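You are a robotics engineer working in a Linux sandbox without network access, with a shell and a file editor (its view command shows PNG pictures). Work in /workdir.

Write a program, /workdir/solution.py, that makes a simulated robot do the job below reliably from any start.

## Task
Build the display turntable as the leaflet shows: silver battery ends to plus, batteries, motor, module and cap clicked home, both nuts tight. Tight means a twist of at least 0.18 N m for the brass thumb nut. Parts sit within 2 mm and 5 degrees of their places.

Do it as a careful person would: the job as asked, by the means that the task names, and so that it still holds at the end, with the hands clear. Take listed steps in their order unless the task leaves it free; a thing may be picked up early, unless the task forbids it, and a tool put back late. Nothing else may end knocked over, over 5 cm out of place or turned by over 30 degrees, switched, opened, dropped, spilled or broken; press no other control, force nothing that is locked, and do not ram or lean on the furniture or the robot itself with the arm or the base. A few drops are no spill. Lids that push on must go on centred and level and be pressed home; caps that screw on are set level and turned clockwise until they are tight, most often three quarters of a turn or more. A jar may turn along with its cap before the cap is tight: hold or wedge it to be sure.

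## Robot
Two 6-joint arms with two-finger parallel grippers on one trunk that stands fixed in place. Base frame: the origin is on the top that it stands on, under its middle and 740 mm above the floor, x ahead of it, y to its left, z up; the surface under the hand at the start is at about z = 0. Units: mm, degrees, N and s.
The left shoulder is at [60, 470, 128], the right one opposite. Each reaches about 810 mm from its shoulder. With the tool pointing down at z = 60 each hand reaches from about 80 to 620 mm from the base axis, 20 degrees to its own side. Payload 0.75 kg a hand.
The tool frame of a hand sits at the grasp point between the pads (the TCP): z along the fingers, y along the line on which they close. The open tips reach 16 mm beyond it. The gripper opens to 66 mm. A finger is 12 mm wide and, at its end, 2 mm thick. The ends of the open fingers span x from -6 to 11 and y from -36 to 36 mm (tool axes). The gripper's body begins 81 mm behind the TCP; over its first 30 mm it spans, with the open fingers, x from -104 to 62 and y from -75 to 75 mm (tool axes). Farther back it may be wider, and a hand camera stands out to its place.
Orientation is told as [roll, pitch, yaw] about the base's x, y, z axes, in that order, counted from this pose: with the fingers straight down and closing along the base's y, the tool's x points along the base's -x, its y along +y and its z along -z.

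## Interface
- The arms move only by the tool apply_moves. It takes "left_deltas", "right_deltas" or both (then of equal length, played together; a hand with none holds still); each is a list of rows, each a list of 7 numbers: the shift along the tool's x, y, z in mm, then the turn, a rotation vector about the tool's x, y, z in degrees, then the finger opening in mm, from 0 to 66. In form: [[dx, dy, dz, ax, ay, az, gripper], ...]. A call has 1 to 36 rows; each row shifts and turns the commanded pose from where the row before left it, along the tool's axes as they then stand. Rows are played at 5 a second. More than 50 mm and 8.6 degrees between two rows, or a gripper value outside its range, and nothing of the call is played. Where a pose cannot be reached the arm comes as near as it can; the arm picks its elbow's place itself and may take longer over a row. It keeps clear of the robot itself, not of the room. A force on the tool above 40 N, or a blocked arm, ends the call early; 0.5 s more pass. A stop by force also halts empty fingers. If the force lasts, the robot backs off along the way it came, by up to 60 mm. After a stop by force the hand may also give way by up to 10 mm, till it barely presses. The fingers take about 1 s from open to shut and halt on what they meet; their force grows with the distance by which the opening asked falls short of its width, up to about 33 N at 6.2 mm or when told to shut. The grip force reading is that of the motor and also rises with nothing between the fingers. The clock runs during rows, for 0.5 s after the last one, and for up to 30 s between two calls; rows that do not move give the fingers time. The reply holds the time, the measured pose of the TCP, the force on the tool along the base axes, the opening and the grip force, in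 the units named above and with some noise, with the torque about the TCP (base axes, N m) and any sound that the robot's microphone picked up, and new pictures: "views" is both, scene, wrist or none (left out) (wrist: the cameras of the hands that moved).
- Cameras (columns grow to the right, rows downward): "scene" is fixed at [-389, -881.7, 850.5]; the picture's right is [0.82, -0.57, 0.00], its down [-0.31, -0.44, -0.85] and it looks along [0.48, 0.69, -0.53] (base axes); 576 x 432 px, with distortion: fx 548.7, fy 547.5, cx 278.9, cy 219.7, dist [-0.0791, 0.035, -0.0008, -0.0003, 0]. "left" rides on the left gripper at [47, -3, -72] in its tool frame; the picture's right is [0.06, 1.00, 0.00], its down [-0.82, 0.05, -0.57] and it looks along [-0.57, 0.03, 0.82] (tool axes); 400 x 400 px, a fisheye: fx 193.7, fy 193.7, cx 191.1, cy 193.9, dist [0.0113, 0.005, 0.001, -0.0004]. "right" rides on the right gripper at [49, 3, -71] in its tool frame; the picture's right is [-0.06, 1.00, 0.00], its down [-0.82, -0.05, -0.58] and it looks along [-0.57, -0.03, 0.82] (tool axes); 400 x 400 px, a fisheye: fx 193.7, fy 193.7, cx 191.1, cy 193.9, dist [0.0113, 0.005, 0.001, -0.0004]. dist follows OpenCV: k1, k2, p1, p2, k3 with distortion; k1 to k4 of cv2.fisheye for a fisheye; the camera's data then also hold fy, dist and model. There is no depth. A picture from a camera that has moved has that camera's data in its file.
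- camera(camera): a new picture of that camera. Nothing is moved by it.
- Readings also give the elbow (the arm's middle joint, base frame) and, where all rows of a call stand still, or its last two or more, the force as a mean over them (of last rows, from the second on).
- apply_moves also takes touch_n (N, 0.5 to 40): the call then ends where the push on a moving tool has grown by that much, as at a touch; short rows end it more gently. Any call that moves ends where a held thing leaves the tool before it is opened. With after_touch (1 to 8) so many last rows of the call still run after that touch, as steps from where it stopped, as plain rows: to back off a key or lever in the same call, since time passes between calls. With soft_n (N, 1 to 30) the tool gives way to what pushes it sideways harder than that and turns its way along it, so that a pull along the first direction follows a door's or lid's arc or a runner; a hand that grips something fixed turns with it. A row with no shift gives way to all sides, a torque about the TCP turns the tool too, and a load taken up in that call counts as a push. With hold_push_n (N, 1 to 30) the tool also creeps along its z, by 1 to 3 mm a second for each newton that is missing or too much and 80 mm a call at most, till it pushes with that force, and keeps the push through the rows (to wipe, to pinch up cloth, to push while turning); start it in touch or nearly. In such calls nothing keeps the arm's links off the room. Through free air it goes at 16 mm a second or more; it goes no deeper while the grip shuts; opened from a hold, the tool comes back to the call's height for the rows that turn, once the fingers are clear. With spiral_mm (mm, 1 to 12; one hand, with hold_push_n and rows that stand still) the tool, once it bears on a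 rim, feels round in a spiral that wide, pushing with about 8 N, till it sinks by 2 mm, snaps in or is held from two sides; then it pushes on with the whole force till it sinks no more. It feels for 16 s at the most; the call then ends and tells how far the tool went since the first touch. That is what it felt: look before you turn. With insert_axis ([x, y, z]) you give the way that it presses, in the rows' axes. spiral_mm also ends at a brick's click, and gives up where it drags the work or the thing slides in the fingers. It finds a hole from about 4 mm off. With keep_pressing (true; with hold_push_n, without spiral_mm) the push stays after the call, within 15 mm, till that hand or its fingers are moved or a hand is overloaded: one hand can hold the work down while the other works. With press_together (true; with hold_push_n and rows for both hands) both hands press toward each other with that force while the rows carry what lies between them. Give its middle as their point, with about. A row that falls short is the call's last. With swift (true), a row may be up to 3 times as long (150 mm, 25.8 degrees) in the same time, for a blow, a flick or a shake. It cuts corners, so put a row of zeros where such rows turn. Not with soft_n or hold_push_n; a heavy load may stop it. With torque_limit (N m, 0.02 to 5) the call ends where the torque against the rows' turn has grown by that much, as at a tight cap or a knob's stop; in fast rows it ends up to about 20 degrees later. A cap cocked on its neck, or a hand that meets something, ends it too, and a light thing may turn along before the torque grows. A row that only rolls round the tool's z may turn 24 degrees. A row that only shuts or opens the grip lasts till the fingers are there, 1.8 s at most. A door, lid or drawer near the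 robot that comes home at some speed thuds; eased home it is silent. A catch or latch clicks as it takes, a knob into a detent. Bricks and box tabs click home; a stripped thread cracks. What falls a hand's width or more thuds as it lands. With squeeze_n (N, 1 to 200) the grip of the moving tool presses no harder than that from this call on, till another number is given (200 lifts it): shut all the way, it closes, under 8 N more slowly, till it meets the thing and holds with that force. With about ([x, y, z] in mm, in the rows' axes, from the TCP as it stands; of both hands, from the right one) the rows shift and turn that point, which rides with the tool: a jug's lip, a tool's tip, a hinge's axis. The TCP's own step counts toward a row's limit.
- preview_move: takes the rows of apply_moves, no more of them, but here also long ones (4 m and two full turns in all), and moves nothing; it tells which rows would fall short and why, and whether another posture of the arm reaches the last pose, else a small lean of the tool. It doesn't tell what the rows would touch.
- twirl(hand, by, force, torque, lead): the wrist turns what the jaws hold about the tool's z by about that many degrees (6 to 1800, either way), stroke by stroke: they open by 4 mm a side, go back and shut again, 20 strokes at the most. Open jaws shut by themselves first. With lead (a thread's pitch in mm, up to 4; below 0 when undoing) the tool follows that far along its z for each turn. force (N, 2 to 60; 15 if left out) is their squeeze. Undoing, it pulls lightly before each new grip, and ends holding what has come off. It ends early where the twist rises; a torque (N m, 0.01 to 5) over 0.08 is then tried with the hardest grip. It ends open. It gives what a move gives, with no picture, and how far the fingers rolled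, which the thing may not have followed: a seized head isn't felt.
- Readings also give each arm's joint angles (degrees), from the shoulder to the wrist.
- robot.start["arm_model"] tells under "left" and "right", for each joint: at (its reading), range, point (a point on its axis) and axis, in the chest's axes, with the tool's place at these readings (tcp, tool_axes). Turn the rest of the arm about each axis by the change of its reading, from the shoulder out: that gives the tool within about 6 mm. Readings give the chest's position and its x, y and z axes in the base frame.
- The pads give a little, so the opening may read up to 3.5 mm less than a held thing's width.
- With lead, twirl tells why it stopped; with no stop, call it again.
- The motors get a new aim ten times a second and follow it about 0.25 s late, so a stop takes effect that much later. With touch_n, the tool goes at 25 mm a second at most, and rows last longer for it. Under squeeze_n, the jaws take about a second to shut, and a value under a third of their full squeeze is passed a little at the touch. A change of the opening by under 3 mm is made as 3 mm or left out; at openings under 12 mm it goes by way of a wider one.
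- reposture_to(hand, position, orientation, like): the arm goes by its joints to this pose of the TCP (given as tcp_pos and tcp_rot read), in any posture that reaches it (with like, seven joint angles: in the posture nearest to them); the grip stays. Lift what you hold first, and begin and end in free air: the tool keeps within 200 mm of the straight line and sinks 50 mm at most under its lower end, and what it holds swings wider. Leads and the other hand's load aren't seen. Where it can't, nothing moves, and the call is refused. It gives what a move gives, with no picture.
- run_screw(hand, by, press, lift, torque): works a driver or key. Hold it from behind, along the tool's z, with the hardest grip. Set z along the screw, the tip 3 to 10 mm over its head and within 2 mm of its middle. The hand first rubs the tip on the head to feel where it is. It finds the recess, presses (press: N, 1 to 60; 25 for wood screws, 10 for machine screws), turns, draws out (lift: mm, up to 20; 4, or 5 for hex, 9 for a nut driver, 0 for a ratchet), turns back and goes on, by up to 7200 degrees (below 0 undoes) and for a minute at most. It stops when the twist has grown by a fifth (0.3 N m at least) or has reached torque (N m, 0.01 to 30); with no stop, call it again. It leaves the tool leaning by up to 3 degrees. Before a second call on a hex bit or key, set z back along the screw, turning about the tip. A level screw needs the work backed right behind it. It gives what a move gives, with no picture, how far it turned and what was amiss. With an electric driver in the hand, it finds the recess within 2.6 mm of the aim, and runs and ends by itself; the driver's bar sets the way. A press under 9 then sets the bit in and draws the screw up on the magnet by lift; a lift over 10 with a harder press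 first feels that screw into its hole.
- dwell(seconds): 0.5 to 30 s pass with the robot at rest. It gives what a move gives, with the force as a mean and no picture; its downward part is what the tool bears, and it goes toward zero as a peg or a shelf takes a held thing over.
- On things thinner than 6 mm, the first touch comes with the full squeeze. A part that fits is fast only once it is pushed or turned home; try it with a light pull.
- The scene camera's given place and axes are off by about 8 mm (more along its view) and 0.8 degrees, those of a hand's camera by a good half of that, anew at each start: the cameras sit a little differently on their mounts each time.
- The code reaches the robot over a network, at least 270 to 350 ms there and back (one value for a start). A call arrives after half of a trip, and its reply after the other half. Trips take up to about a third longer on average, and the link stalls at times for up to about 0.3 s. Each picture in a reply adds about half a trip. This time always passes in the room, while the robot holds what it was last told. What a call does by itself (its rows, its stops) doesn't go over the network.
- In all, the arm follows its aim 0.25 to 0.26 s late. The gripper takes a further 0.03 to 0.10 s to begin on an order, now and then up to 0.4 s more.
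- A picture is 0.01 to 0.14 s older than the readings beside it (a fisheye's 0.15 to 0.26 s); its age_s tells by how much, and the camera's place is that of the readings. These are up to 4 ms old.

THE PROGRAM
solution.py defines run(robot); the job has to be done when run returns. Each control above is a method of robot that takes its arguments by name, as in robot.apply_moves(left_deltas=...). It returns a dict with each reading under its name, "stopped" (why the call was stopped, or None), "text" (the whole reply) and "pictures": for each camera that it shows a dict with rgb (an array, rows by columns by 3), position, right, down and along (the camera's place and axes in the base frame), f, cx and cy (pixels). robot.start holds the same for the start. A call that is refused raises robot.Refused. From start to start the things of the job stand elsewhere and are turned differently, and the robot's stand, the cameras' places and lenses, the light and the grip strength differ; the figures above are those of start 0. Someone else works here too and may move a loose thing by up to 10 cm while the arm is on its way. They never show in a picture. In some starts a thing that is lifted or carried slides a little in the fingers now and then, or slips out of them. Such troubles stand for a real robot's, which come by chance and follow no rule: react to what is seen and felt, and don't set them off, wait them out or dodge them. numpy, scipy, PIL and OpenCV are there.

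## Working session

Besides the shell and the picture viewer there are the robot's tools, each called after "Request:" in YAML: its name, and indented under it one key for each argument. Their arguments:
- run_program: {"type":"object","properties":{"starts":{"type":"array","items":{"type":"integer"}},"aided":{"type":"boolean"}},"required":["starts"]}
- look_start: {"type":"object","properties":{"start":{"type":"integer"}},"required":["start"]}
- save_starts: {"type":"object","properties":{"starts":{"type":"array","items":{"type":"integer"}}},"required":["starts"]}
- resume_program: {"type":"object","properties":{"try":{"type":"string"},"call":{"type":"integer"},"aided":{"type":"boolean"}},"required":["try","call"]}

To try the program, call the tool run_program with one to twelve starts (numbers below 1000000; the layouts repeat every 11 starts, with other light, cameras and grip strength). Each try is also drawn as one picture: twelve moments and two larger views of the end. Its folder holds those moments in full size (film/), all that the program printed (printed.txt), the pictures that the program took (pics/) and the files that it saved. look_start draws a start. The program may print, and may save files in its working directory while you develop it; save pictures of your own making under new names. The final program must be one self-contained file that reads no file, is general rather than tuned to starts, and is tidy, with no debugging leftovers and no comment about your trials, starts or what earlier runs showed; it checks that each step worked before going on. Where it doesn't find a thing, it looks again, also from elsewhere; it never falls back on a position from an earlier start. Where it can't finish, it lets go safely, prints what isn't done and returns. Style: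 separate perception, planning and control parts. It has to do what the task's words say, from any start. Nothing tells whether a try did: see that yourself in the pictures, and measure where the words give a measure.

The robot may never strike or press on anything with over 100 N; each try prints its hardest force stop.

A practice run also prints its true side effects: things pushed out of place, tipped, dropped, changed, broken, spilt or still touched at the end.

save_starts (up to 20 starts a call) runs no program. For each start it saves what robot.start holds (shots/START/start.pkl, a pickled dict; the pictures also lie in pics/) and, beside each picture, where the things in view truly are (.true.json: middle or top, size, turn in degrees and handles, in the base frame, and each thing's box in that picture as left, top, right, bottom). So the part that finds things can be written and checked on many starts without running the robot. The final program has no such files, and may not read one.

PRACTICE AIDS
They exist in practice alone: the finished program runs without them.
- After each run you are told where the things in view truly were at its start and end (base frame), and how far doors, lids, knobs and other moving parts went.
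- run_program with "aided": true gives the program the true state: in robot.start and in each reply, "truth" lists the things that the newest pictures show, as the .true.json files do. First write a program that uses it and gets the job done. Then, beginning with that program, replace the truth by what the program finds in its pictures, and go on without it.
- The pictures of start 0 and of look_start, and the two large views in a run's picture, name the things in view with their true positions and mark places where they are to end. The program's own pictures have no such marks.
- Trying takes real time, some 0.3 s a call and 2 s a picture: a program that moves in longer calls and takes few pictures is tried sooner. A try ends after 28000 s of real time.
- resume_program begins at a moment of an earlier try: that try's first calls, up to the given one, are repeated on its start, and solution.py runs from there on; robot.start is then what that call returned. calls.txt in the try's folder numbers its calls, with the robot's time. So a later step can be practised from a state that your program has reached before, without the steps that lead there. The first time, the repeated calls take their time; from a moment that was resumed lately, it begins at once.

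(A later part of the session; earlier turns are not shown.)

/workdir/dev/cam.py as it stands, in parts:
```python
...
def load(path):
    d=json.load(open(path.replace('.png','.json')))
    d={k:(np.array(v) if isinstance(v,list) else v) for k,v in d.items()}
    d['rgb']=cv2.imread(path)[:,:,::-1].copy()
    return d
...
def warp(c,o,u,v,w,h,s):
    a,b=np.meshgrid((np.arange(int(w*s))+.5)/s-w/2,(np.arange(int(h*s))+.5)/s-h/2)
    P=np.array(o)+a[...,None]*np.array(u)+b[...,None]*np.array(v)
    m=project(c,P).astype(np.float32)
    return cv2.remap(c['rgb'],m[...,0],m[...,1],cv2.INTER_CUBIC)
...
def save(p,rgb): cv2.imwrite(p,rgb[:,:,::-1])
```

View /workdir/pics/a.png

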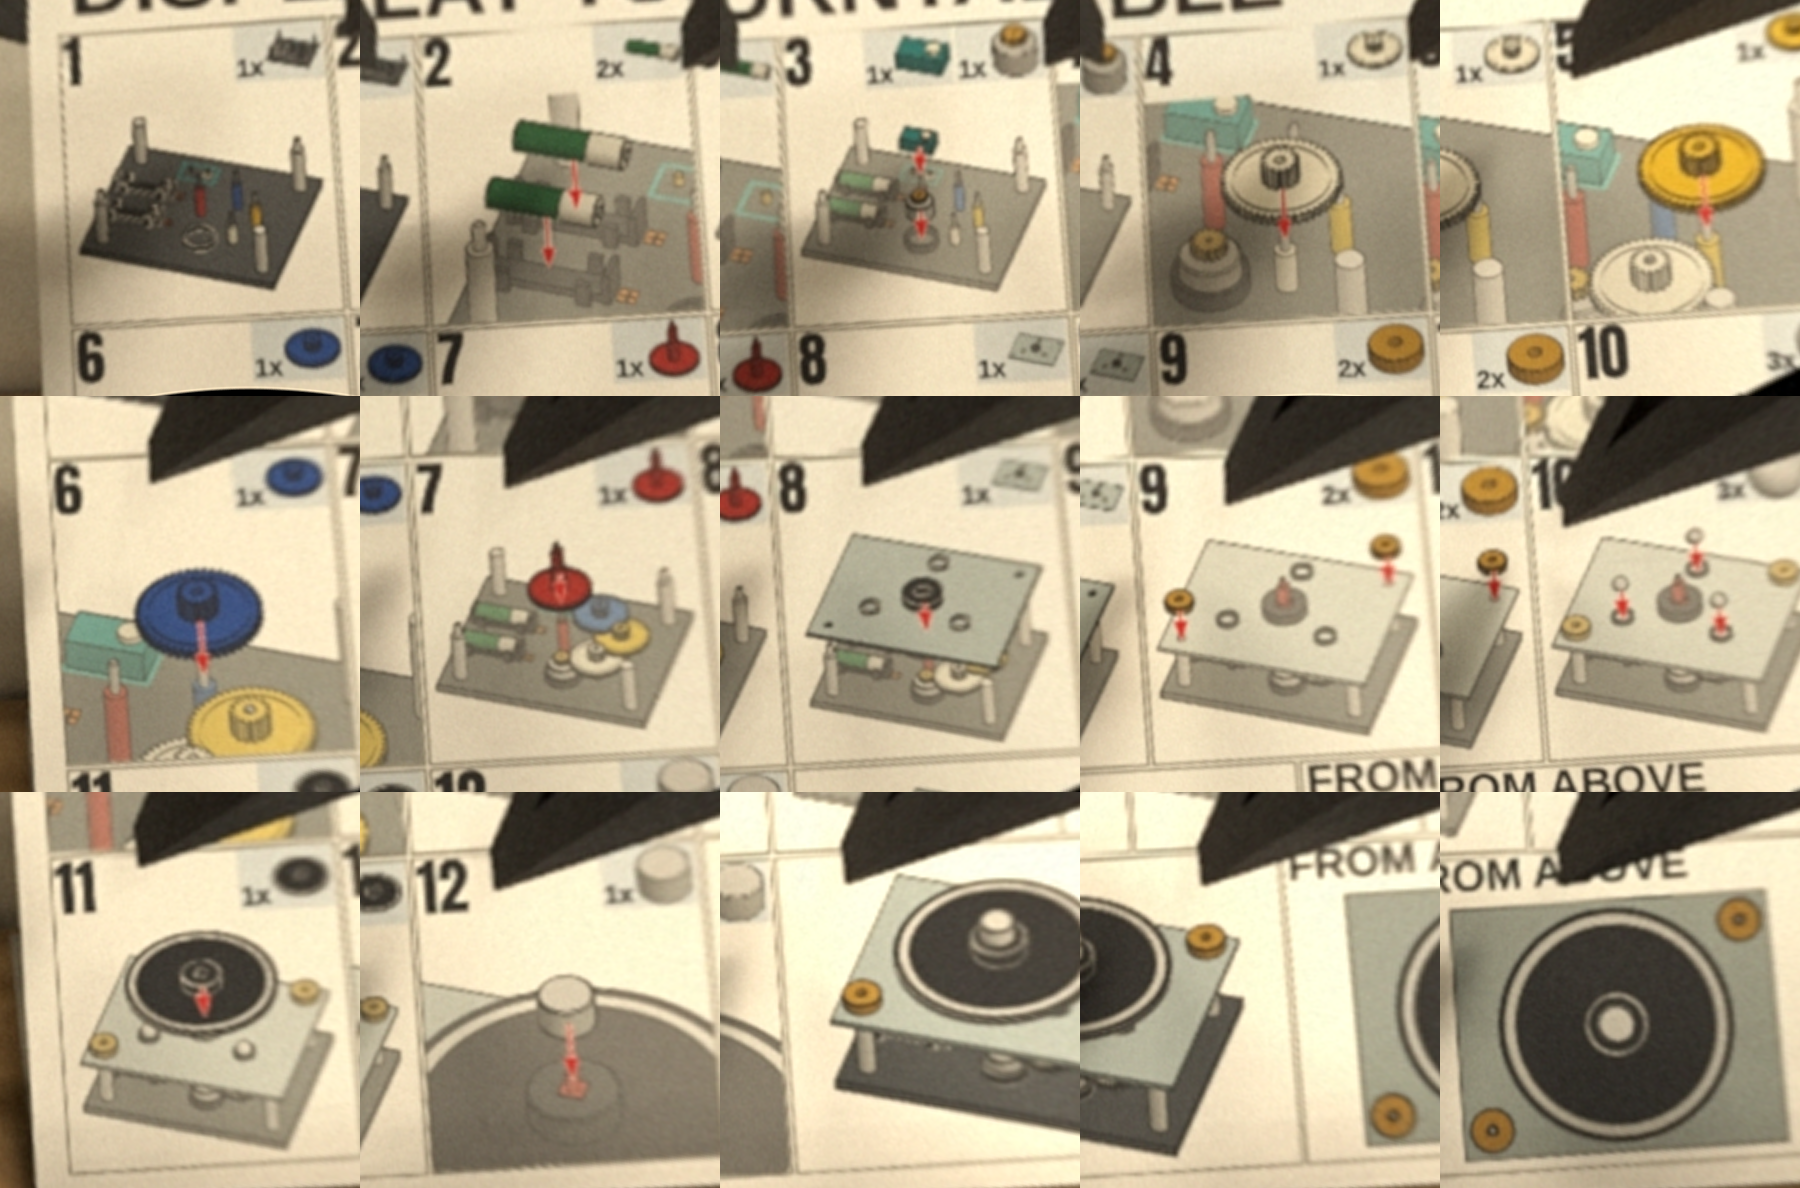

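View /workdir/pics/b.png

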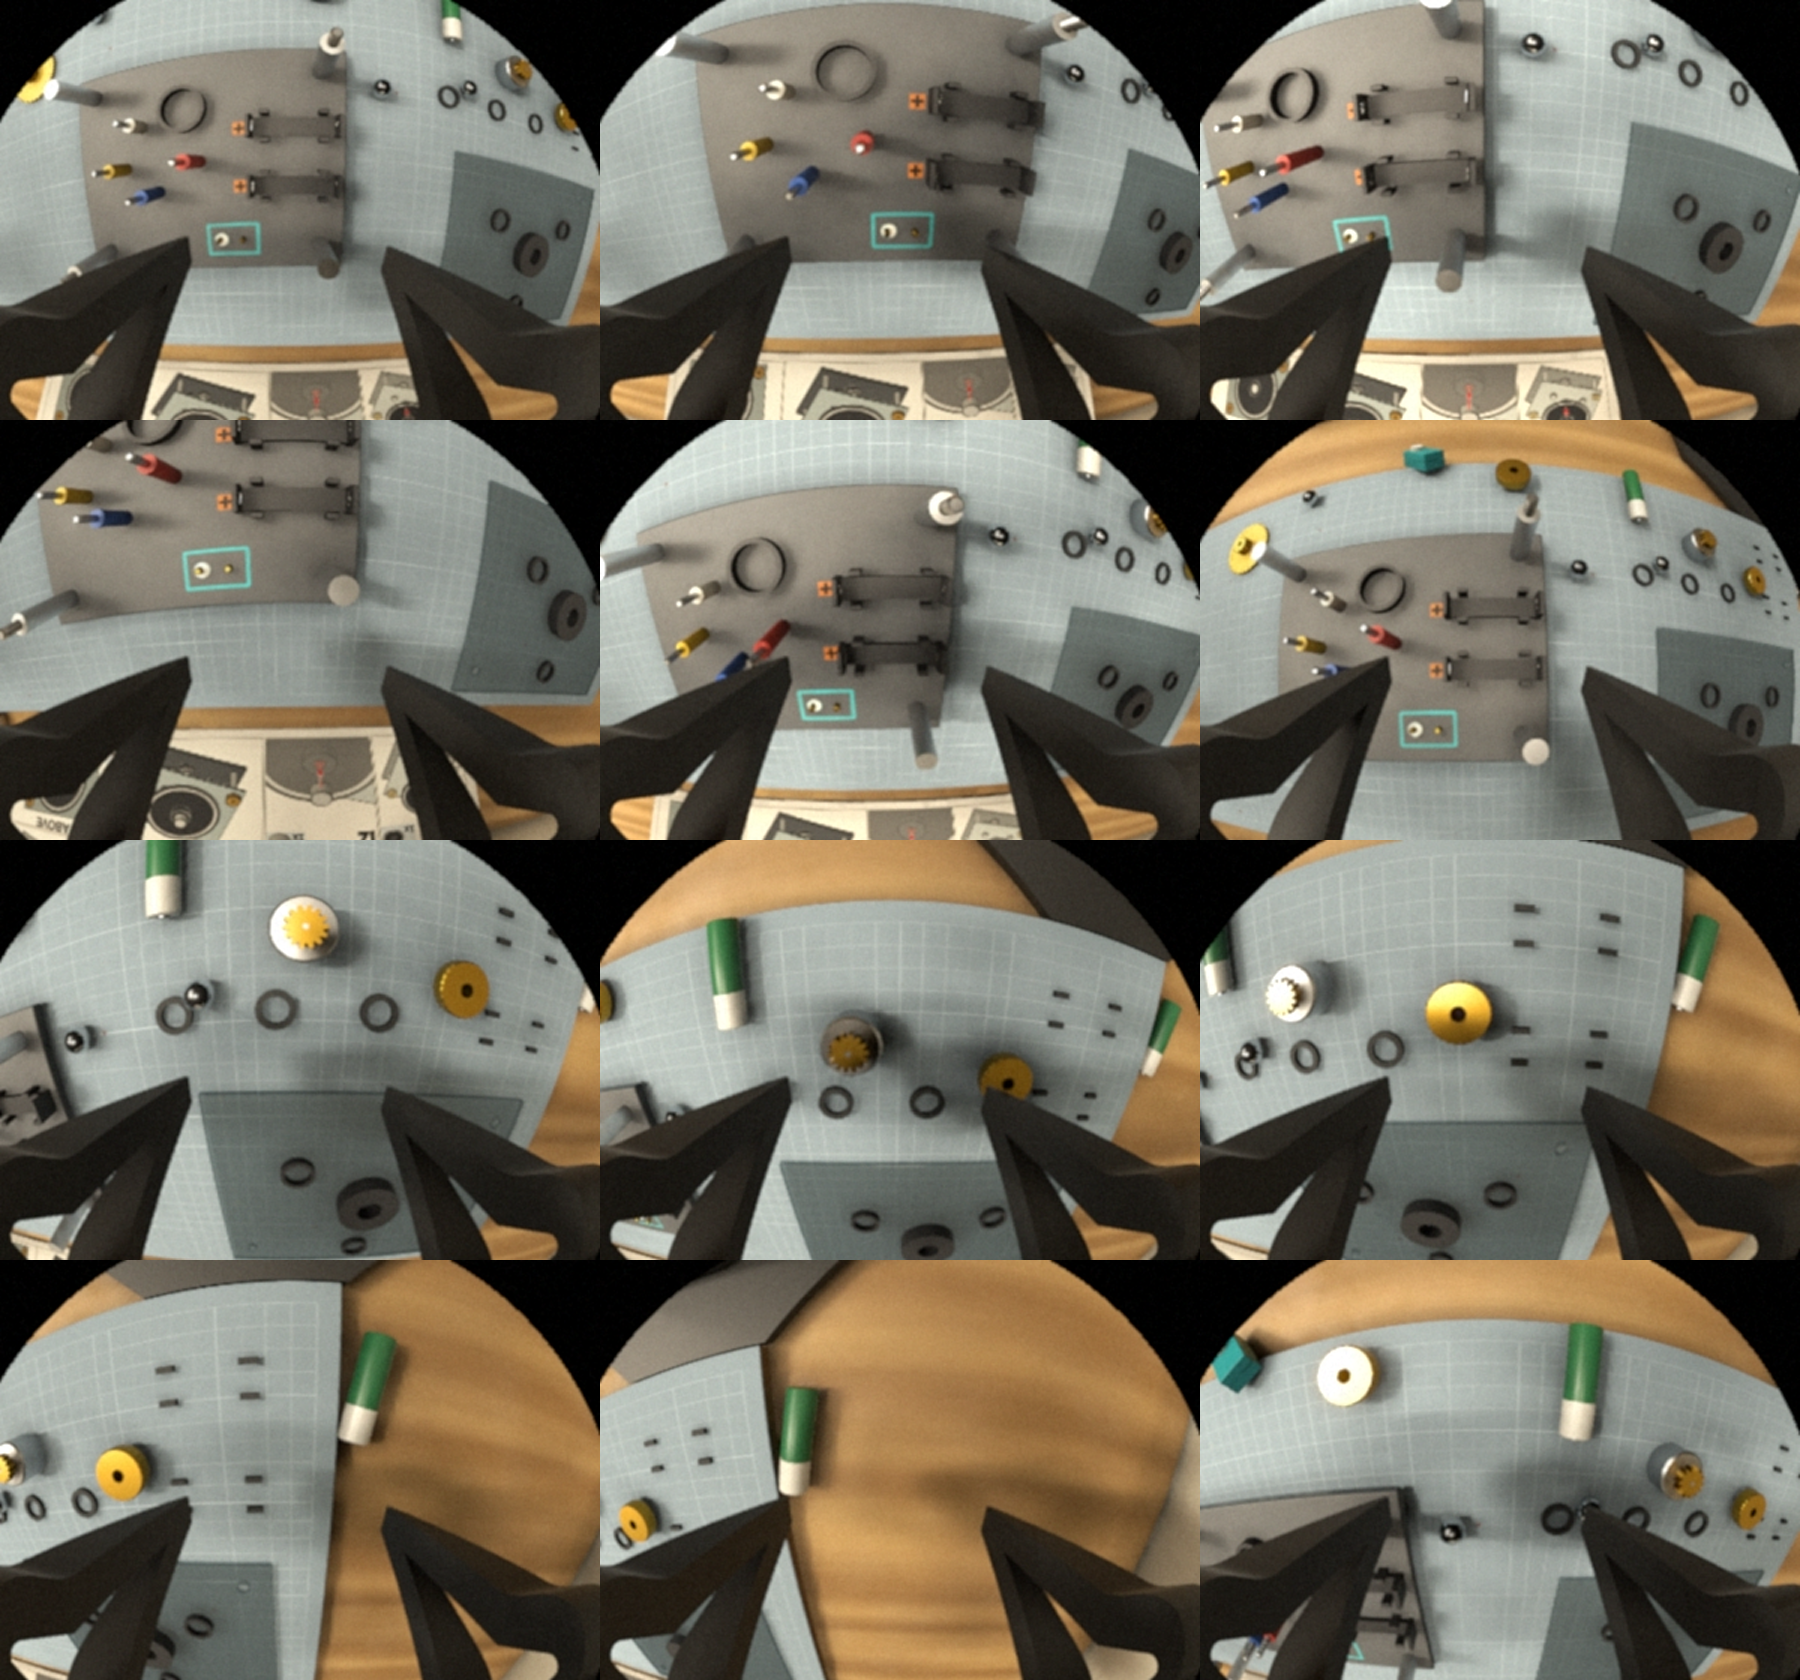

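View /workdir/pics/c.png

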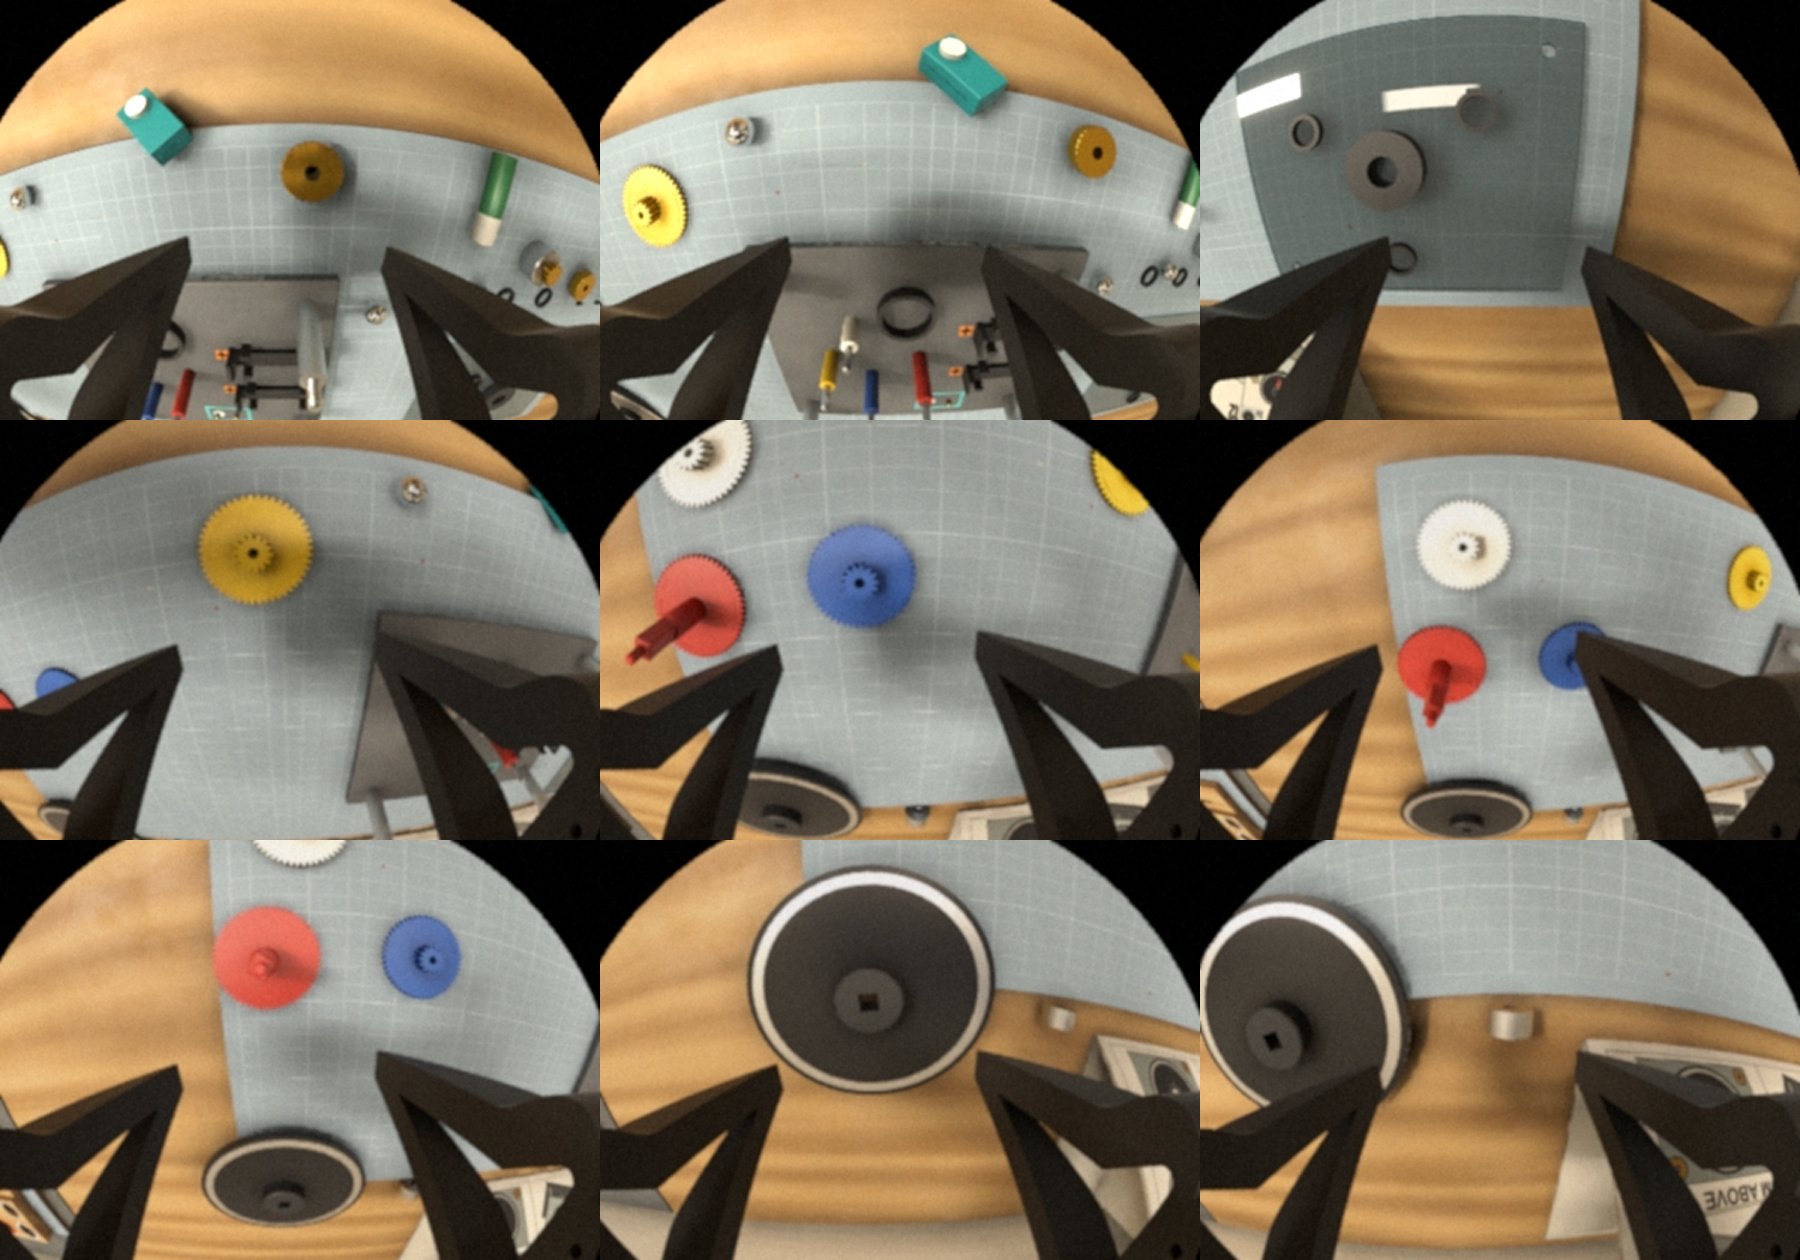

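```bash
cd /workdir; cut -c1-230 runs/004_start0/printed.txt | head -32
```

```text
right cmd [ 300. -300.  250.] err [ 0.9  1.5 -1. ] rerr [ 0.5  0.1 -0.2] None [3.5, 4.1, 1.8] [35.1, -12.1, 0.0, 99.3, 0.5, 92.6, 35.3] 2.7
left cmd [567.8 270.  248.9] err [-1.9 -2.1  5.3] rerr [-0.6 -0.2 -0.2] None [-0.2, -0.9, 3.8] [31.3, 6.8, 0.0, 97.1, -59.0, 32.0, 70.9] 5.7
left cmd [567.8 190.  248.9] err [ 0.   2.6 -1.9] rerr [0.1 0.4 0.1] None [-6.8, 5.9, -2.3] [40.0, 15.8, 0.0, 85.5, -59.4, 41.2, 73.4] 7.9
left cmd [567.8 110.  248.9] err [ 0.2  1.9 -1.5] rerr [-0.1  0.3  0.3] None [-7.5, 8.6, -3.2] [47.2, 27.2, 0.0, 67.7, -56.9, 50.8, 71.6] 10.0
left cmd [567.8  30.  248.9] err [0.8 0.4 0.2] rerr [0.  0.3 0.3] None [-9.9, 13.4, -4.3] [52.9, 45.5, 0.0, 35.3, -51.9, 63.5, 61.9] 12.2
left cmd [567.8 -40.  248.9] err [ 2.9 53.8 -4.5] rerr [0.4 0.4 0.2] None [-5.1, 6.4, -0.8] [53.8, 56.0, 0.0, 16.0, -49.4, 70.1, 54.6] 13.3
left cmd [533.3 -40.  182.1] err [  2.8  53.7 -17. ] rerr [1.2 0.9 0.4] None [9.3, -13.0, -0.1] [56.7, 44.2, 0.0, 53.4, -60.6, 58.1, 79.1] 15.6
left cmd [533.3  30.  182.1] err [ -0.5  50.2 -11.1] rerr [ 0.9  0.8 -0. ] None [6.6, -8.9, -1.4] [52.7, 30.8, 0.0, 76.3, -66.4, 49.9, 87.5] 17.7
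left cmd [533.3 110.  182.1] err [ 0.7 51.4 -6.7] rerr [ 0.5  0.7 -0. ] None [6.8, -7.4, -0.2] [46.0, 19.3, 0.0, 94.4, -72.7, 41.5, 93.4] 19.9
left cmd [533.3 190.  182.1] err [ 0.1 50.9 -7.7] rerr [0.2 0.7 0.1] None [5.5, -5.0, 0.0] [37.6, 10.3, 0.0, 108.0, -80.1, 33.0, 98.4] 22.0
left cmd [533.3 270.  182.1] err [ 0.6 49.8 -6.7] rerr [-0.2  0.6 -0.1] None [6.6, -4.9, -1.5] [26.6, 3.1, 0.0, 117.6, -88.5, 23.0, 102.0] 24.2
left cmd [494.2 270.  106.5] err [ 1.  53.7  2.5] rerr [-0.9 -0.6  0.5] None [1.0, 0.3, 3.0] [27.4, 4.3, 0.0, 124.2, -78.9, 21.0, 97.4] 26.3
left cmd [494.2 190.  106.5] err [-2.  55.5 -2.3] rerr [-0.3  0.1  0.3] None [-4.4, 5.0, -0.9] [38.8, 11.2, 0.0, 115.1, -70.8, 30.5, 95.7] 28.5
left cmd [494.2 110.  106.5] err [-0.8 57.5 -0.8] rerr [-0.1 -0.   0.3] None [-4.6, 5.6, -0.1] [47.2, 19.6, 0.0, 101.8, -63.6, 39.0, 92.5] 30.6
left cmd [494.2  30.  106.5] err [ 0.2 57.9 -1.3] rerr [0.1 0.  0.4] None [-6.0, 8.1, -0.8] [53.7, 30.1, 0.0, 84.3, -57.1, 47.6, 87.7] 32.8
left cmd [494.2 -40.  106.5] err [ 0.8 58.  -1.7] rerr [ 0.3 -0.   0.3] None [-6.1, 10.0, 0.3] [58.1, 41.8, 0.0, 63.4, -51.7, 56.4, 81.2] 34.9
left cmd [420. 200. 220.] err [-0.2 53.7 -7.4] rerr [ 0.5  0.9 -0. ] None [-0.3, 0.2, -3.3] [31.0, 12.6, 0.0, 76.5, 0.1, 92.0, 30.9] 38.3
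left cmd [350. 110. 130.] err [ 1.  52.7  3.9] rerr [-0.4 -0.6 -0.2] None [2.4, -0.6, 2.6] [43.4, 18.6, 0.0, 83.4, 6.7, 84.7, 42.1] 40.6
left cmd [350.  60. 110.] err [-3.  55.3 -0.8] rerr [ 0.3  0.1 -0.2] None [-5.4, 7.4, -0.7] [51.1, 21.8, 0.0, 82.7, -0.1, 75.8, 50.9] 42.6
left cmd [350. 150. 110.] err [-1.  51.  -2.7] rerr [ 0.5  0.3 -0. ] None [5.6, -7.0, -0.3] [43.0, 10.9, 0.0, 99.4, -0.1, 70.2, 43.0] 44.8
left cmd [400. 110. 110.] err [-3.  53.  -0.9] rerr [ 0.2 -0.  -0.1] None [-6.9, 6.0, -0.8] [42.4, 21.7, 0.0, 83.0, -0.1, 75.5, 42.3] 46.9
left cmd [310. 110. 110.] err [ 1.9 53.1 -3.8] rerr [ 0.5  0.2 -0.1] None [5.1, -7.3, 0.5] [50.7, 11.4, 0.0, 99.0, -0.1, 70.2, 50.5] 49.1
left cmd [350. 110. 110.] err [-2.4 53.1  1. ] rerr [-0.  -0.1 -0.4] None [-8.4, 5.9, -1.1] [38.5, 30.4, 0.0, 73.5, 18.2, 99.9, 37.3] 51.4
left cmd [280. 280.  70.] err [ 1.8 51.5 -0.5] rerr [-0.4  0.3 -0.1] None [4.9, -4.3, -0.2] [31.6, -9.2, 0.0, 132.5, 0.7, 56.8, 31.1] 54.4
left cmd [230. 300.  70.] err [ 4.7 52.3  0.7] rerr [-0.6 -0.1 -0.1] None [5.6, -1.9, -0.8] [33.5, -19.6, 0.0, 141.9, 0.6, 57.3, 33.1] 56.3
left cmd [270. 370.  70.] err [-4.  51.9 -2.5] rerr [-0.6  0.4 -0.2] None [-5.6, -0.3, -0.4] [12.5, -18.5, 0.0, 141.6, 0.9, 57.1, 11.7] 58.5
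left cmd [250. 440.  70.] err [ 1.6 50.2 -2.6] rerr [-0.9 -0.1 -0.3] None [6.0, -1.2, 0.4] [-7.0, -22.6, 0.0, 145.0, 1.1, 57.7, -8.0] 60.6
left cmd [230. 520.  70.] err [-2.2 47.8 -5.2] rerr [-1.4  0.2 -0.2] None [-2.8, -4.0, -1.1] [-31.3, -21.3, 0.0, 144.6, 1.2, 57.7, -32.2] 62.8
left cmd [230. 190. 130.] err [ 0.1 56.6 -2.5] rerr [-0.1 -0.2  0.1] None [-2.7, 5.5, -1.8] [52.8, -11.3, 0.0, 122.1, -0.1, 69.0, 52.8] 66.5
left cmd [230. 190.  70.] err [ 3.4 52.   2.5] rerr [-0.7 -0.7  0.1] None [1.6, -0.3, 3.7] [52.8, -5.7, 0.0, 127.9, -0.1, 56.8, 52.9] 68.4
left cmd [230. 190. 130.] err [-0.2 56.  -6.3] rerr [0.6 0.3 0.1] None [1.3, 1.1, -4.3] [52.9, -10.4, 0.0, 121.9, -0.1, 69.1, 53.0] 70.1
left cmd [200. 120. 130.] err [ 1.2 57.9  0.6] rerr [ 0.2 -0.3 -0.1] None [-1.6, 6.3, -2.1] [64.4, -3.3, 0.0, 112.9, -0.3, 70.4, 64.4] 71.9
```

```bash
cd /workdir; python3 - <<'EOF'
import sys,glob; sys.path.insert(0,'dev')
from cam import *
c=load('runs/004_start0/pics/033_left.png')
a=warp(c,[240,350,10],[0,-1,0],[-1,0,0],220,200,4)
f=sorted(glob.glob('runs/004_start0/pics/*_right.png'))[2]
c=load(f)
b=warp(c,[290,-176,10],[0,-1,0],[-1,0,0],220,200,4)
x=np.hstack([a,b]).astype(float)
save('pics/a.png',np.clip((x-100)*2.2+60,0,255).astype(np.uint8))
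EOF
which gcc g++ cc; python3 -c "import cv2; print([l for l in cv2.getBuildInformation().splitlines() if 'To be built' in l])"; ls $(python3 -c "import site;print(site.getsitepackages()[0])")
```

```text
['    To be built:                 calib3d core dnn features2d flann gapi highgui imgcodecs imgproc ml objdetect photo python3 stitching video videoio']
OpenGL
PIL
__pycache__
absl
absl_py-2.2.2.dist-info
etils
etils-1.12.0.dist-info
fsspec
fsspec-2024.12.0.dist-info
glfw
glfw-2.10.0.dist-info
importlib_resources
importlib_resources-6.4.4.dist-info
mujoco
mujoco-3.10.0.dist-info
mujoco.libs
numpy
numpy-2.3.5.dist-info
numpy.libs
pillow-12.3.0.dist-info
pillow.libs
pyopengl-3.1.10.dist-info
scipy
scipy-1.16.1.dist-info
scipy.libs
typing_extensions-4.15.0.dist-info
typing_extensions.py
zipp
zipp-3.21.0.dist-infowhich: no gcc in (/usr/local/sbin:/usr/local/bin:/usr/sbin:/usr/bin:/sbin:/bin)
which: no g++ in (/usr/local/sbin:/usr/local/bin:/usr/sbin:/usr/bin:/sbin:/bin)
which: no cc in (/usr/local/sbin:/usr/local/bin:/usr/sbin:/usr/bin:/sbin:/bin)
```

View /workdir/pics/a.png

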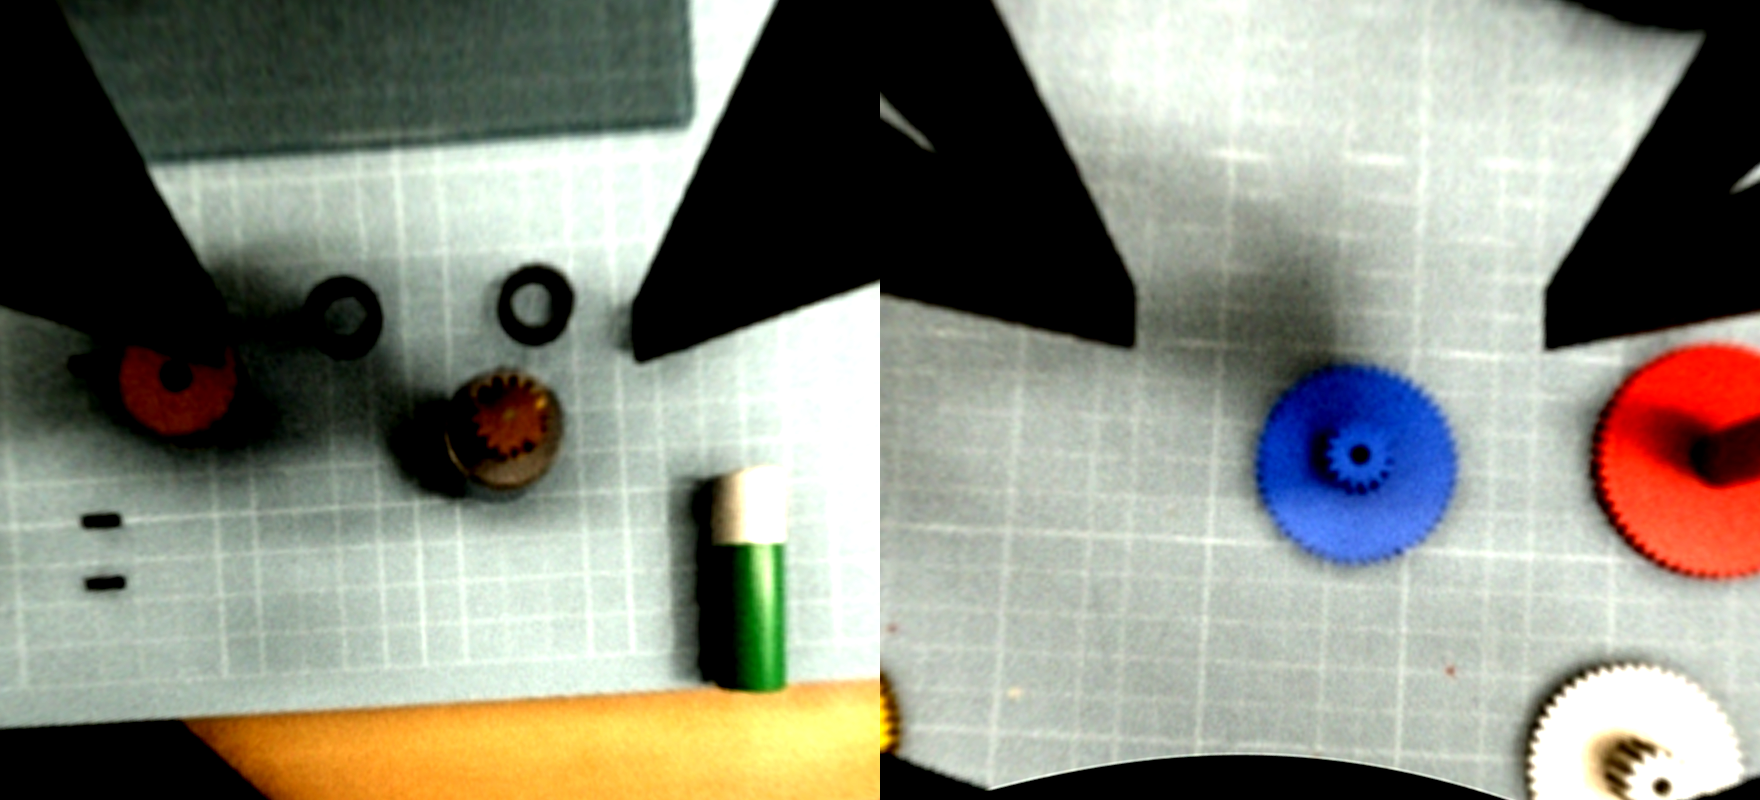

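```bash
cd /workdir; cat > dev/rec.py <<'EOF'
import pickle, time
class Rec:
    """Logs every call and reply of a try."""
    def __init__(s, robot):
        s._r=robot; s.start=robot.start; s.Refused=robot.Refused
        s._f=open('log.pkl','wb'); s.n=0; s.t0=time.time(); s._put('start',{},robot.start)
    def _put(s,name,k,r):
        pickle.dump(dict(name=name,args=k,reply=r,n=s.n,wall=time.time()-s.t0),s._f); s._f.flush()
    def __getattr__(s,name):
        def call(**k):
            s.n+=1
            r=getattr(s._r,name)(**k); s._put(name,k,r); return r
        return call
    def note(s,tag,**k): s._put('note:'+tag,k,None)
def read(run):
    import glob
    p=glob.glob(f'/workdir/runs/{run}*/log.pkl')[0]
    out=[]
    with open(p,'rb') as f:
        while True:
            try: out.append(pickle.load(f))
            except (EOFError,pickle.UnpicklingError): return out
EOF
cat > dev/kin.py <<'EOF'
import numpy as np
from scipy.spatial.transform import Rotation as Rot
R0 = np.diag([-1.,1,-1])
def rot_of(rpy): return Rot.from_euler('xyz', rpy, degrees=True).as_matrix() @ R0
def rv(v): return Rot.from_rotvec(v,degrees=True).as_matrix()
def lg(R): return Rot.from_matrix(R).as_rotvec(degrees=True)
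J6=[0,1,3,4,5,6]
class Kin:
    def __init__(s,start,n):
        m=start['arm_model'][n]; C=np.array(start['chest axes']).T; c=np.array(start['chest position'])
        C=np.eye(3)
        s.q0=np.array(m['at'])[J6]; s.pt=np.array(m['point'])[J6]@C.T+c; s.ax=np.array(m['axis'])[J6]@C.T
        s.ax/=np.linalg.norm(s.ax,axis=1)[:,None]
        s.p0=C@np.array(m['tcp'])+c; s.R0=Rot.from_matrix(C@np.array(m['tool_axes']).T).as_matrix()
    def fk(s,q,jac=False):
        R=np.eye(3);t=np.zeros(3);A=[];P=[]
        for i in range(6):
            A.append(R@s.ax[i]);P.append(R@s.pt[i]+t)
            r=rv(s.ax[i]*(q[i]-s.q0[i])); t=t+R@(s.pt[i]-r@s.pt[i]); R=R@r
        p=R@s.p0+t
        if jac:
            A=np.array(A);P=np.array(P)
            return p,R@s.R0,np.vstack([np.cross(A,p-P).T*np.pi/180,A.T]),A,P
        return p,R@s.R0
    def ik(s,p,R,q):
        q=np.array(q,float)
        for _ in range(30):
            a,B,J,_,_=s.fk(q,True); e=np.r_[p-a,lg(R@B.T)]
            d=np.linalg.solve(J,e); q+=d*min(1,15/max(1e-9,abs(d).max()))
            if abs(e).max()<1e-5: break
        return q
class Arm:
    def __init__(s, robot, name):
        s.robot=robot; s.n=name; s.r=robot.start; s.k=Kin(robot.start,name)
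        s.p=np.array(s.r[name+'_tcp_pos']); s.R=rot_of(s.r[name+'_tcp_rot']); s.g=66
    @property
    def q(s): return np.array(s.r[s.n+'_joint angles'])[J6]
    def rows(s,poses,g):
        rows=[]
        for p,R in poses:
            rows.append([float(x) for x in list(s.R.T@(p-s.p))+list(lg(s.R.T@R))+[g]]); s.p,s.R=p,R
        return rows
    def go(s,p,R,g=None,views='none',still=2,**k):
        p=np.array(p,float); g=s.g if g is None else g
        v=lg(s.R.T@R)
        n=int(max(1,np.ceil(np.linalg.norm(p-s.p)/30),np.ceil(np.linalg.norm(v)/8)))
        rows=s.rows([(s.p+(p-s.p)*i/n,s.R@rv(v*i/n)) for i in range(1,n+1)]+[(p,R)]*still,g)
        s.r=s.robot.apply_moves(**{s.n+'_deltas':rows},views=views,**k); s.g=g
        s.robot.note('cmd',hand=s.n,p=p,R=R)
        if s.r['stopped']: print('STOP',s.r['stopped'])
        return s.r
EOF
cat > solution.py <<'EOF'
import sys; sys.path.insert(0,'/workdir/dev')
from kin import *
from rec import Rec
def run(robot):
    robot=Rec(robot)
    L=Arm(robot,'left');Rr=Arm(robot,'right')
    Rr.go([300,-300,250],rot_of([0,0,0]))
    L.go([313,110,150],rot_of([0,0,30]))
    for i in range(4): L.go(L.p,L.R,still=5)
    q=L.k.ik(L.p,L.R,L.q)
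    for j in range(6):
        for d in [.25,.5,.75,1,1.5,2,3,2.5,2,1.5,1,.5,0,-1,-2,0]:
            qq=q.copy();qq[j]+=d
            L.go(*L.k.fk(qq),still=1)
    rng=np.random.default_rng(0)
    for i in range(30):
        L.go([rng.uniform(200,420),rng.uniform(50,450),rng.uniform(120,220)],rot_of([rng.uniform(-15,15),rng.uniform(-15,15),rng.uniform(-90,90)]))
EOF
```

```text
(no output)
```

Request:
run_program:
  starts: [0]

```text
start 0: the program ran to its end; ended at 227 s after 132 calls; force stops 0; side effects: none; picture: runs/005_start0/film.png
truly, at the start (base frame, mm): white gear middle [213.0, -245.0, 17.0], turned -90.0 degrees; yellow gear middle [210.0, -42.0, 17.0], turned 170.0 degrees; blue gear middle [283.0, -176.0, 17.0], turned 153.0 degrees; red drive gear middle [288.0, -263.0, 39.0], turned -123.0 degrees; clear top plate middle [373.0, 385.0, 18.0], turned -90.0 degrees; steel ball middle [249.0, 297.0, 17.0], turned 125.0 degrees; steel ball middle [262.0, 229.0, 17.0], turned -174.0 degrees; steel ball middle [180.0, 25.0, 17.0], turned -162.0 degrees; black platter middle [468.0, -258.0, 18.0], turned -87.0 degrees; green battery middle [209.0, 522.0, 7.0], turned -12.0 degrees; green battery middle [189.0, 285.0, 17.0], turned -1.0 degrees; brass thumb nut middle [241.0, 411.0, 17.0], turned -171.0 degrees; brass thumb nut middle [183.0, 188.0, 17.0], turned -92.0 degrees; round motor middle [224.0, 340.0, 22.0], turned 77.0 degrees; speed module middle [158.0, 120.0, 17.0], turned -134.0 degrees; silver centre cap middle [476.0, -141.0, 11.0], turned 87.0 degrees
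truly, at the end (base frame, mm): white gear middle [213.0, -245.0, 17.0], turned -90.0 degrees; yellow gear middle [210.0, -42.0, 17.0], turned 170.0 degrees; blue gear middle [283.0, -176.0, 17.0], turned 153.0 degrees; red drive gear middle [288.0, -263.0, 39.0], turned -123.0 degrees; clear top plate middle [373.0, 385.0, 18.0], turned -90.0 degrees; steel ball middle [249.0, 297.0, 17.0], turned 125.0 degrees; steel ball middle [262.0, 229.0, 17.0], turned -174.0 degrees; steel ball middle [180.0, 25.0, 17.0], turned -162.0 degrees; black platter middle [468.0, -258.0, 18.0], turned -87.0 degrees; green battery middle [209.0, 522.0, 7.0], turned -12.0 degrees; green battery middle [189.0, 285.0, 17.0], turned -1.0 degrees; brass thumb nut middle [241.0, 411.0, 17.0], turned -171.0 degrees; brass thumb nut middle [183.0, 188.0, 17.0], turned -92.0 degrees; round motor middle [224.0, 340.0, 22.0], turned 77.0 degrees; speed module middle [158.0, 120.0, 17.0], turned -134.0 degrees; silver centre cap middle [476.0, -141.0, 11.0], turned 87.0 degrees
```

```bash
cd /workdir; python3 - <<'EOF'
import sys; sys.path.insert(0,'dev')
from kin import *; import rec
np.set_printoptions(precision=2,suppress=True,linewidth=200)
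log=rec.read('005'); k=Kin(log[0]['reply'],'left')
print('wall',log[-1]['wall'])
last=None;rows=[]
for e in log:
    if e['name']=='apply_moves': last=e['reply']
    if e['name']=='note:cmd' and e['args']['hand']=='left':
        q=np.array(last['left_joint angles'])[J6]; p=np.array(last['left_tcp_pos']);R=rot_of(last['left_tcp_rot'])
        a,B,J,_,_=k.fk(q,True); qi=k.ik(p,R,q); qc=k.ik(e['args']['p'],e['args']['R'],q)
        W=np.r_[np.array(last['left_force']),last['left_torque']]
        Jm=J.copy();Jm[:3]*=180/np.pi/1000
        rows.append((q,qi,qc,p-a,lg(R@B.T),Jm.T@W,last['time_s']))
q0=rows[0][2]
for i,r in enumerate(rows):
    if i<5: print(r[6],r[2]-q0,r[1]-q0,r[5])
    elif i<101:
        j=(i-5)//16
        if (i-5)%16==0: print('joint',j)
        print('  %5.2f %5.2f %5.2f tau %5.2f'%((r[2]-q0)[j],(r[1]-q0)[j],(r[0]-q0)[j],r[5][j]),end='' if (i-5)%4<3 else '\n')
    elif i<116: print(r[3],r[4],r[1]-r[2],r[5])
EOF
```

```text
wall 75.62901496887207
4.9 [0. 0. 0. 0. 0. 0.] [-0.29 -0.33 -0.28 -0.2   0.59 -0.56] [-0.04 -0.45  0.71 -0.13  0.87 -0.1 ]
6.9 [0. 0. 0. 0. 0. 0.] [-0.31 -0.3  -0.29 -0.1   0.58 -0.59] [-0.08  0.01  0.95 -0.11  0.83 -0.08]
8.9 [-0. -0.  0.  0. -0.  0.] [-0.3  -0.28 -0.3  -0.1   0.57 -0.59] [ 0.02 -0.36  0.7  -0.06  0.81 -0.08]
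10.9 [-0. -0.  0.  0. -0.  0.] [-0.28 -0.27 -0.29 -0.1   0.55 -0.57] [ 0.17 -0.09  0.77  0.02  0.69 -0.1 ]
12.9 [ 0.  0. -0.  0.  0.  0.] [-0.28 -0.24 -0.24 -0.1   0.47 -0.56] [-0.04 -0.42  0.56 -0.1   0.68 -0.08]
joint 0
   0.25 -0.21 -0.19 tau -0.12   0.50  0.13  0.11 tau  0.27   0.75  0.31  0.31 tau -0.33   1.00  0.56  0.61 tau -0.15
   1.50  1.15  1.11 tau -0.04   2.00  1.73  1.71 tau -0.42   3.00  2.64  2.61 tau -0.19   2.50  2.61  2.61 tau  0.59
   2.00  2.14  2.11 tau  0.47   1.50  1.69  1.71 tau  0.67   1.00  1.19  1.21 tau  0.41   0.50  0.70  0.71 tau  0.44
   0.00  0.27  0.31 tau -0.10  -1.00 -0.81 -0.79 tau  0.35  -2.00 -1.72 -1.69 tau  0.02   0.00 -0.38 -0.39 tau  0.07
joint 1
   0.25 -0.12 -0.16 tau -1.11   0.50 -0.02 -0.06 tau -0.41   0.75  0.32  0.34 tau -0.53   1.00  0.43  0.34 tau -1.20
   1.50  1.08  1.04 tau -0.56   2.00  1.56  1.54 tau -0.13   3.00  2.31  2.34 tau -0.53   2.50  2.35  2.34 tau  0.11
   2.00  2.40  2.34 tau  0.76   1.50  2.38  2.34 tau  1.22   1.00  2.13  2.04 tau  1.18   0.50  1.36  1.34 tau -0.04
  -0.00  1.00  0.94 tau  0.67  -1.00 -0.17 -0.16 tau  0.59  -2.00 -1.36 -1.36 tau -0.12  -0.00 -0.46 -0.56 tau -0.59
joint 2
   0.25  0.17  0.21 tau -0.84   0.50  0.50  0.51 tau -1.28   0.75  0.55  0.61 tau -0.17   1.00  0.71  0.61 tau -1.28
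   1.50  0.89  0.91 tau -1.08   2.00  1.60  1.61 tau -0.80   3.00  2.33  2.31 tau -1.37   2.50  2.32  2.41 tau -0.05
   2.00  2.36  2.41 tau  0.75   1.50  1.84  1.81 tau  2.81   1.00  1.51  1.51 tau  2.53   0.50  1.16  1.11 tau  2.20
   0.00  0.74  0.71 tau  2.08  -1.00 -0.31 -0.29 tau  2.53  -2.00 -1.65 -1.59 tau  2.64   0.00 -0.17 -0.19 tau -0.40
joint 3
   0.25 -0.09 -0.15 tau -0.11   0.50 -0.10 -0.15 tau -0.17   0.75  0.42  0.45 tau  0.01   1.00  0.42  0.45 tau -0.20
   1.50  1.13  1.15 tau -0.05   2.00  1.63  1.55 tau -0.28   3.00  2.74  2.75 tau  0.15   2.50  2.36  2.35 tau -0.09
   2.00  1.84  1.85 tau -0.10   1.50  1.53  1.55 tau  0.23   1.00  1.04  1.05 tau -0.01   0.50  0.41  0.45 tau -0.04
   0.00 -0.20 -0.15 tau  0.08  -1.00 -1.12 -1.05 tau  0.06  -2.00 -2.03 -1.95 tau  0.12  -0.00 -0.40 -0.35 tau -0.14
joint 4
   0.25 -0.05 -0.07 tau -1.02   0.50  0.66  0.63 tau  0.47   0.75  0.56  0.63 tau  0.28   1.00  0.67  0.63 tau -0.99
   1.50  1.30  1.43 tau  0.24   2.00  2.08  2.03 tau  0.36   3.00  2.56  2.63 tau -0.55   2.50  2.35  2.33 tau -0.99
   2.00  1.93  1.93 tau -0.87   1.50  1.83  1.73 tau -0.37   1.00  0.85  0.93 tau -0.47   0.50  0.49  0.63 tau -0.17
   0.00  0.01 -0.07 tau -0.61  -1.00 -1.01 -0.97 tau  0.34  -2.00 -1.95 -1.97 tau -0.15   0.00 -0.34 -0.27 tau -0.21
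joint 5
   0.25 -0.03  0.07 tau  0.01   0.50  0.18  0.27 tau -0.10   0.75  0.22  0.27 tau -0.10   1.00  0.90  0.87 tau -0.07
   1.50  1.09  1.07 tau -0.07   2.00  1.78  1.77 tau -0.08   3.00  2.57  2.67 tau -0.12   2.50  2.68  2.67 tau -0.02
   2.00  2.39  2.37 tau  0.09   1.50  1.68  1.67 tau  0.13   1.00  1.33  1.37 tau  0.07   0.50  0.94  0.97 tau  0.12
   0.00  0.19  0.17 tau  0.05  -1.00 -0.43 -0.43 tau  0.12  -2.00 -1.80 -1.83 tau  0.05   0.00 -0.40 -0.43 tau -0.06
[-0.19 -0.26 -0.35] [0.05 0.1  0.  ] [ 0.13  0.76 -0.5  -0.07  0.29 -0.21] [-0.74  0.16 -2.19 -0.29 -1.41 -0.05]
[ 0.04 -0.26 -0.08] [-0.03  0.01 -0.02] [ 0.02  0.25 -0.13  0.52 -0.07 -0.01] [ 0.54 -0.07 -2.15  0.14 -1.25  0.1 ]
[0.19 0.25 0.11] [-0.01 -0.02  0.  ] [-0.18 -0.42  0.66 -0.26  0.1  -0.54] [ 0.48  1.2   3.28 -0.24  2.74 -0.09]
[ 0.15  0.34 -0.28] [ 0.11 -0.   -0.01] [ 0.04  0.18 -0.12  0.16  0.26 -0.91] [-0.08 -0.05 -2.01  0.14 -1.15 -0.03]
[ 0.12  0.17 -0.09] [0.11 0.07 0.02] [ 0.05 -0.54  0.76  0.09 -0.26 -0.64] [ 0.2   0.38  2.59  0.11  1.58 -0.08]
[ 0.06 -0.47 -0.07] [ 0.    0.03 -0.08] [-0.11  0.66 -0.16  0.16  0.02  0.01] [ 0.13 -0.08 -2.42  0.05 -1.6   0.11]
[ 0.04  0.04 -0.22] [0.02 0.05 0.06] [ 0.07  0.22  0.05  0.53 -0.45  0.09] [-0.08  0.05 -1.88  0.03 -1.31  0.08]
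[ 0.31  0.16 -0.29] [ 0.02 -0.    0.03] [-0.31 -0.65  1.15  0.06 -0.33 -0.32] [-0.78  0.47  2.44 -0.1   1.42 -0.12]
[-0.08 -0.13 -0.02] [-0.07 -0.01  0.02] [-0.11 -0.31 -0.07  0.44 -0.4  -0.33] [ 0.14 -0.27 -1.97  0.23 -0.98  0.11]
[0.27 0.34 0.3 ] [-0.09 -0.02  0.01] [-0.54 -0.65  0.89  0.28  0.07 -0.51] [-0.36  0.64  2.52 -0.05  1.47 -0.07]
[ 0.17  0.27 -0.27] [0.06 0.   0.05] [ 0.47 -0.62  0.89 -0.29 -0.31 -0.28] [-0.03  0.45  2.61  0.03  1.58 -0.07]
[ 0.44 -0.23  0.21] [-0.04 -0.12  0.04] [-0.37 -0.1   0.13  0.86 -0.45 -0.81] [ 0.2  -0.45 -1.89  0.44 -0.97  0.09]
[-0.08 -0.25 -0.37] [-0.01  0.11  0.03] [-0.39 -0.21  0.93  0.9  -0.27 -1.14] [ 0.2   0.73  2.2  -0.03  0.95 -0.03]
[-0.12  0.2  -0.11] [0.14 0.07 0.07] [-0.23 -0.53  0.99  0.5  -0.14  0.09] [-0.1   0.97  2.56 -0.07  1.43  0.13]
[-0.06 -0.28  0.11] [-0.    0.04 -0.05] [-0.68  0.31 -0.24  0.56 -0.5  -0.29] [ 0.04 -0.02 -1.85 -0.17 -1.22  0.07]
```

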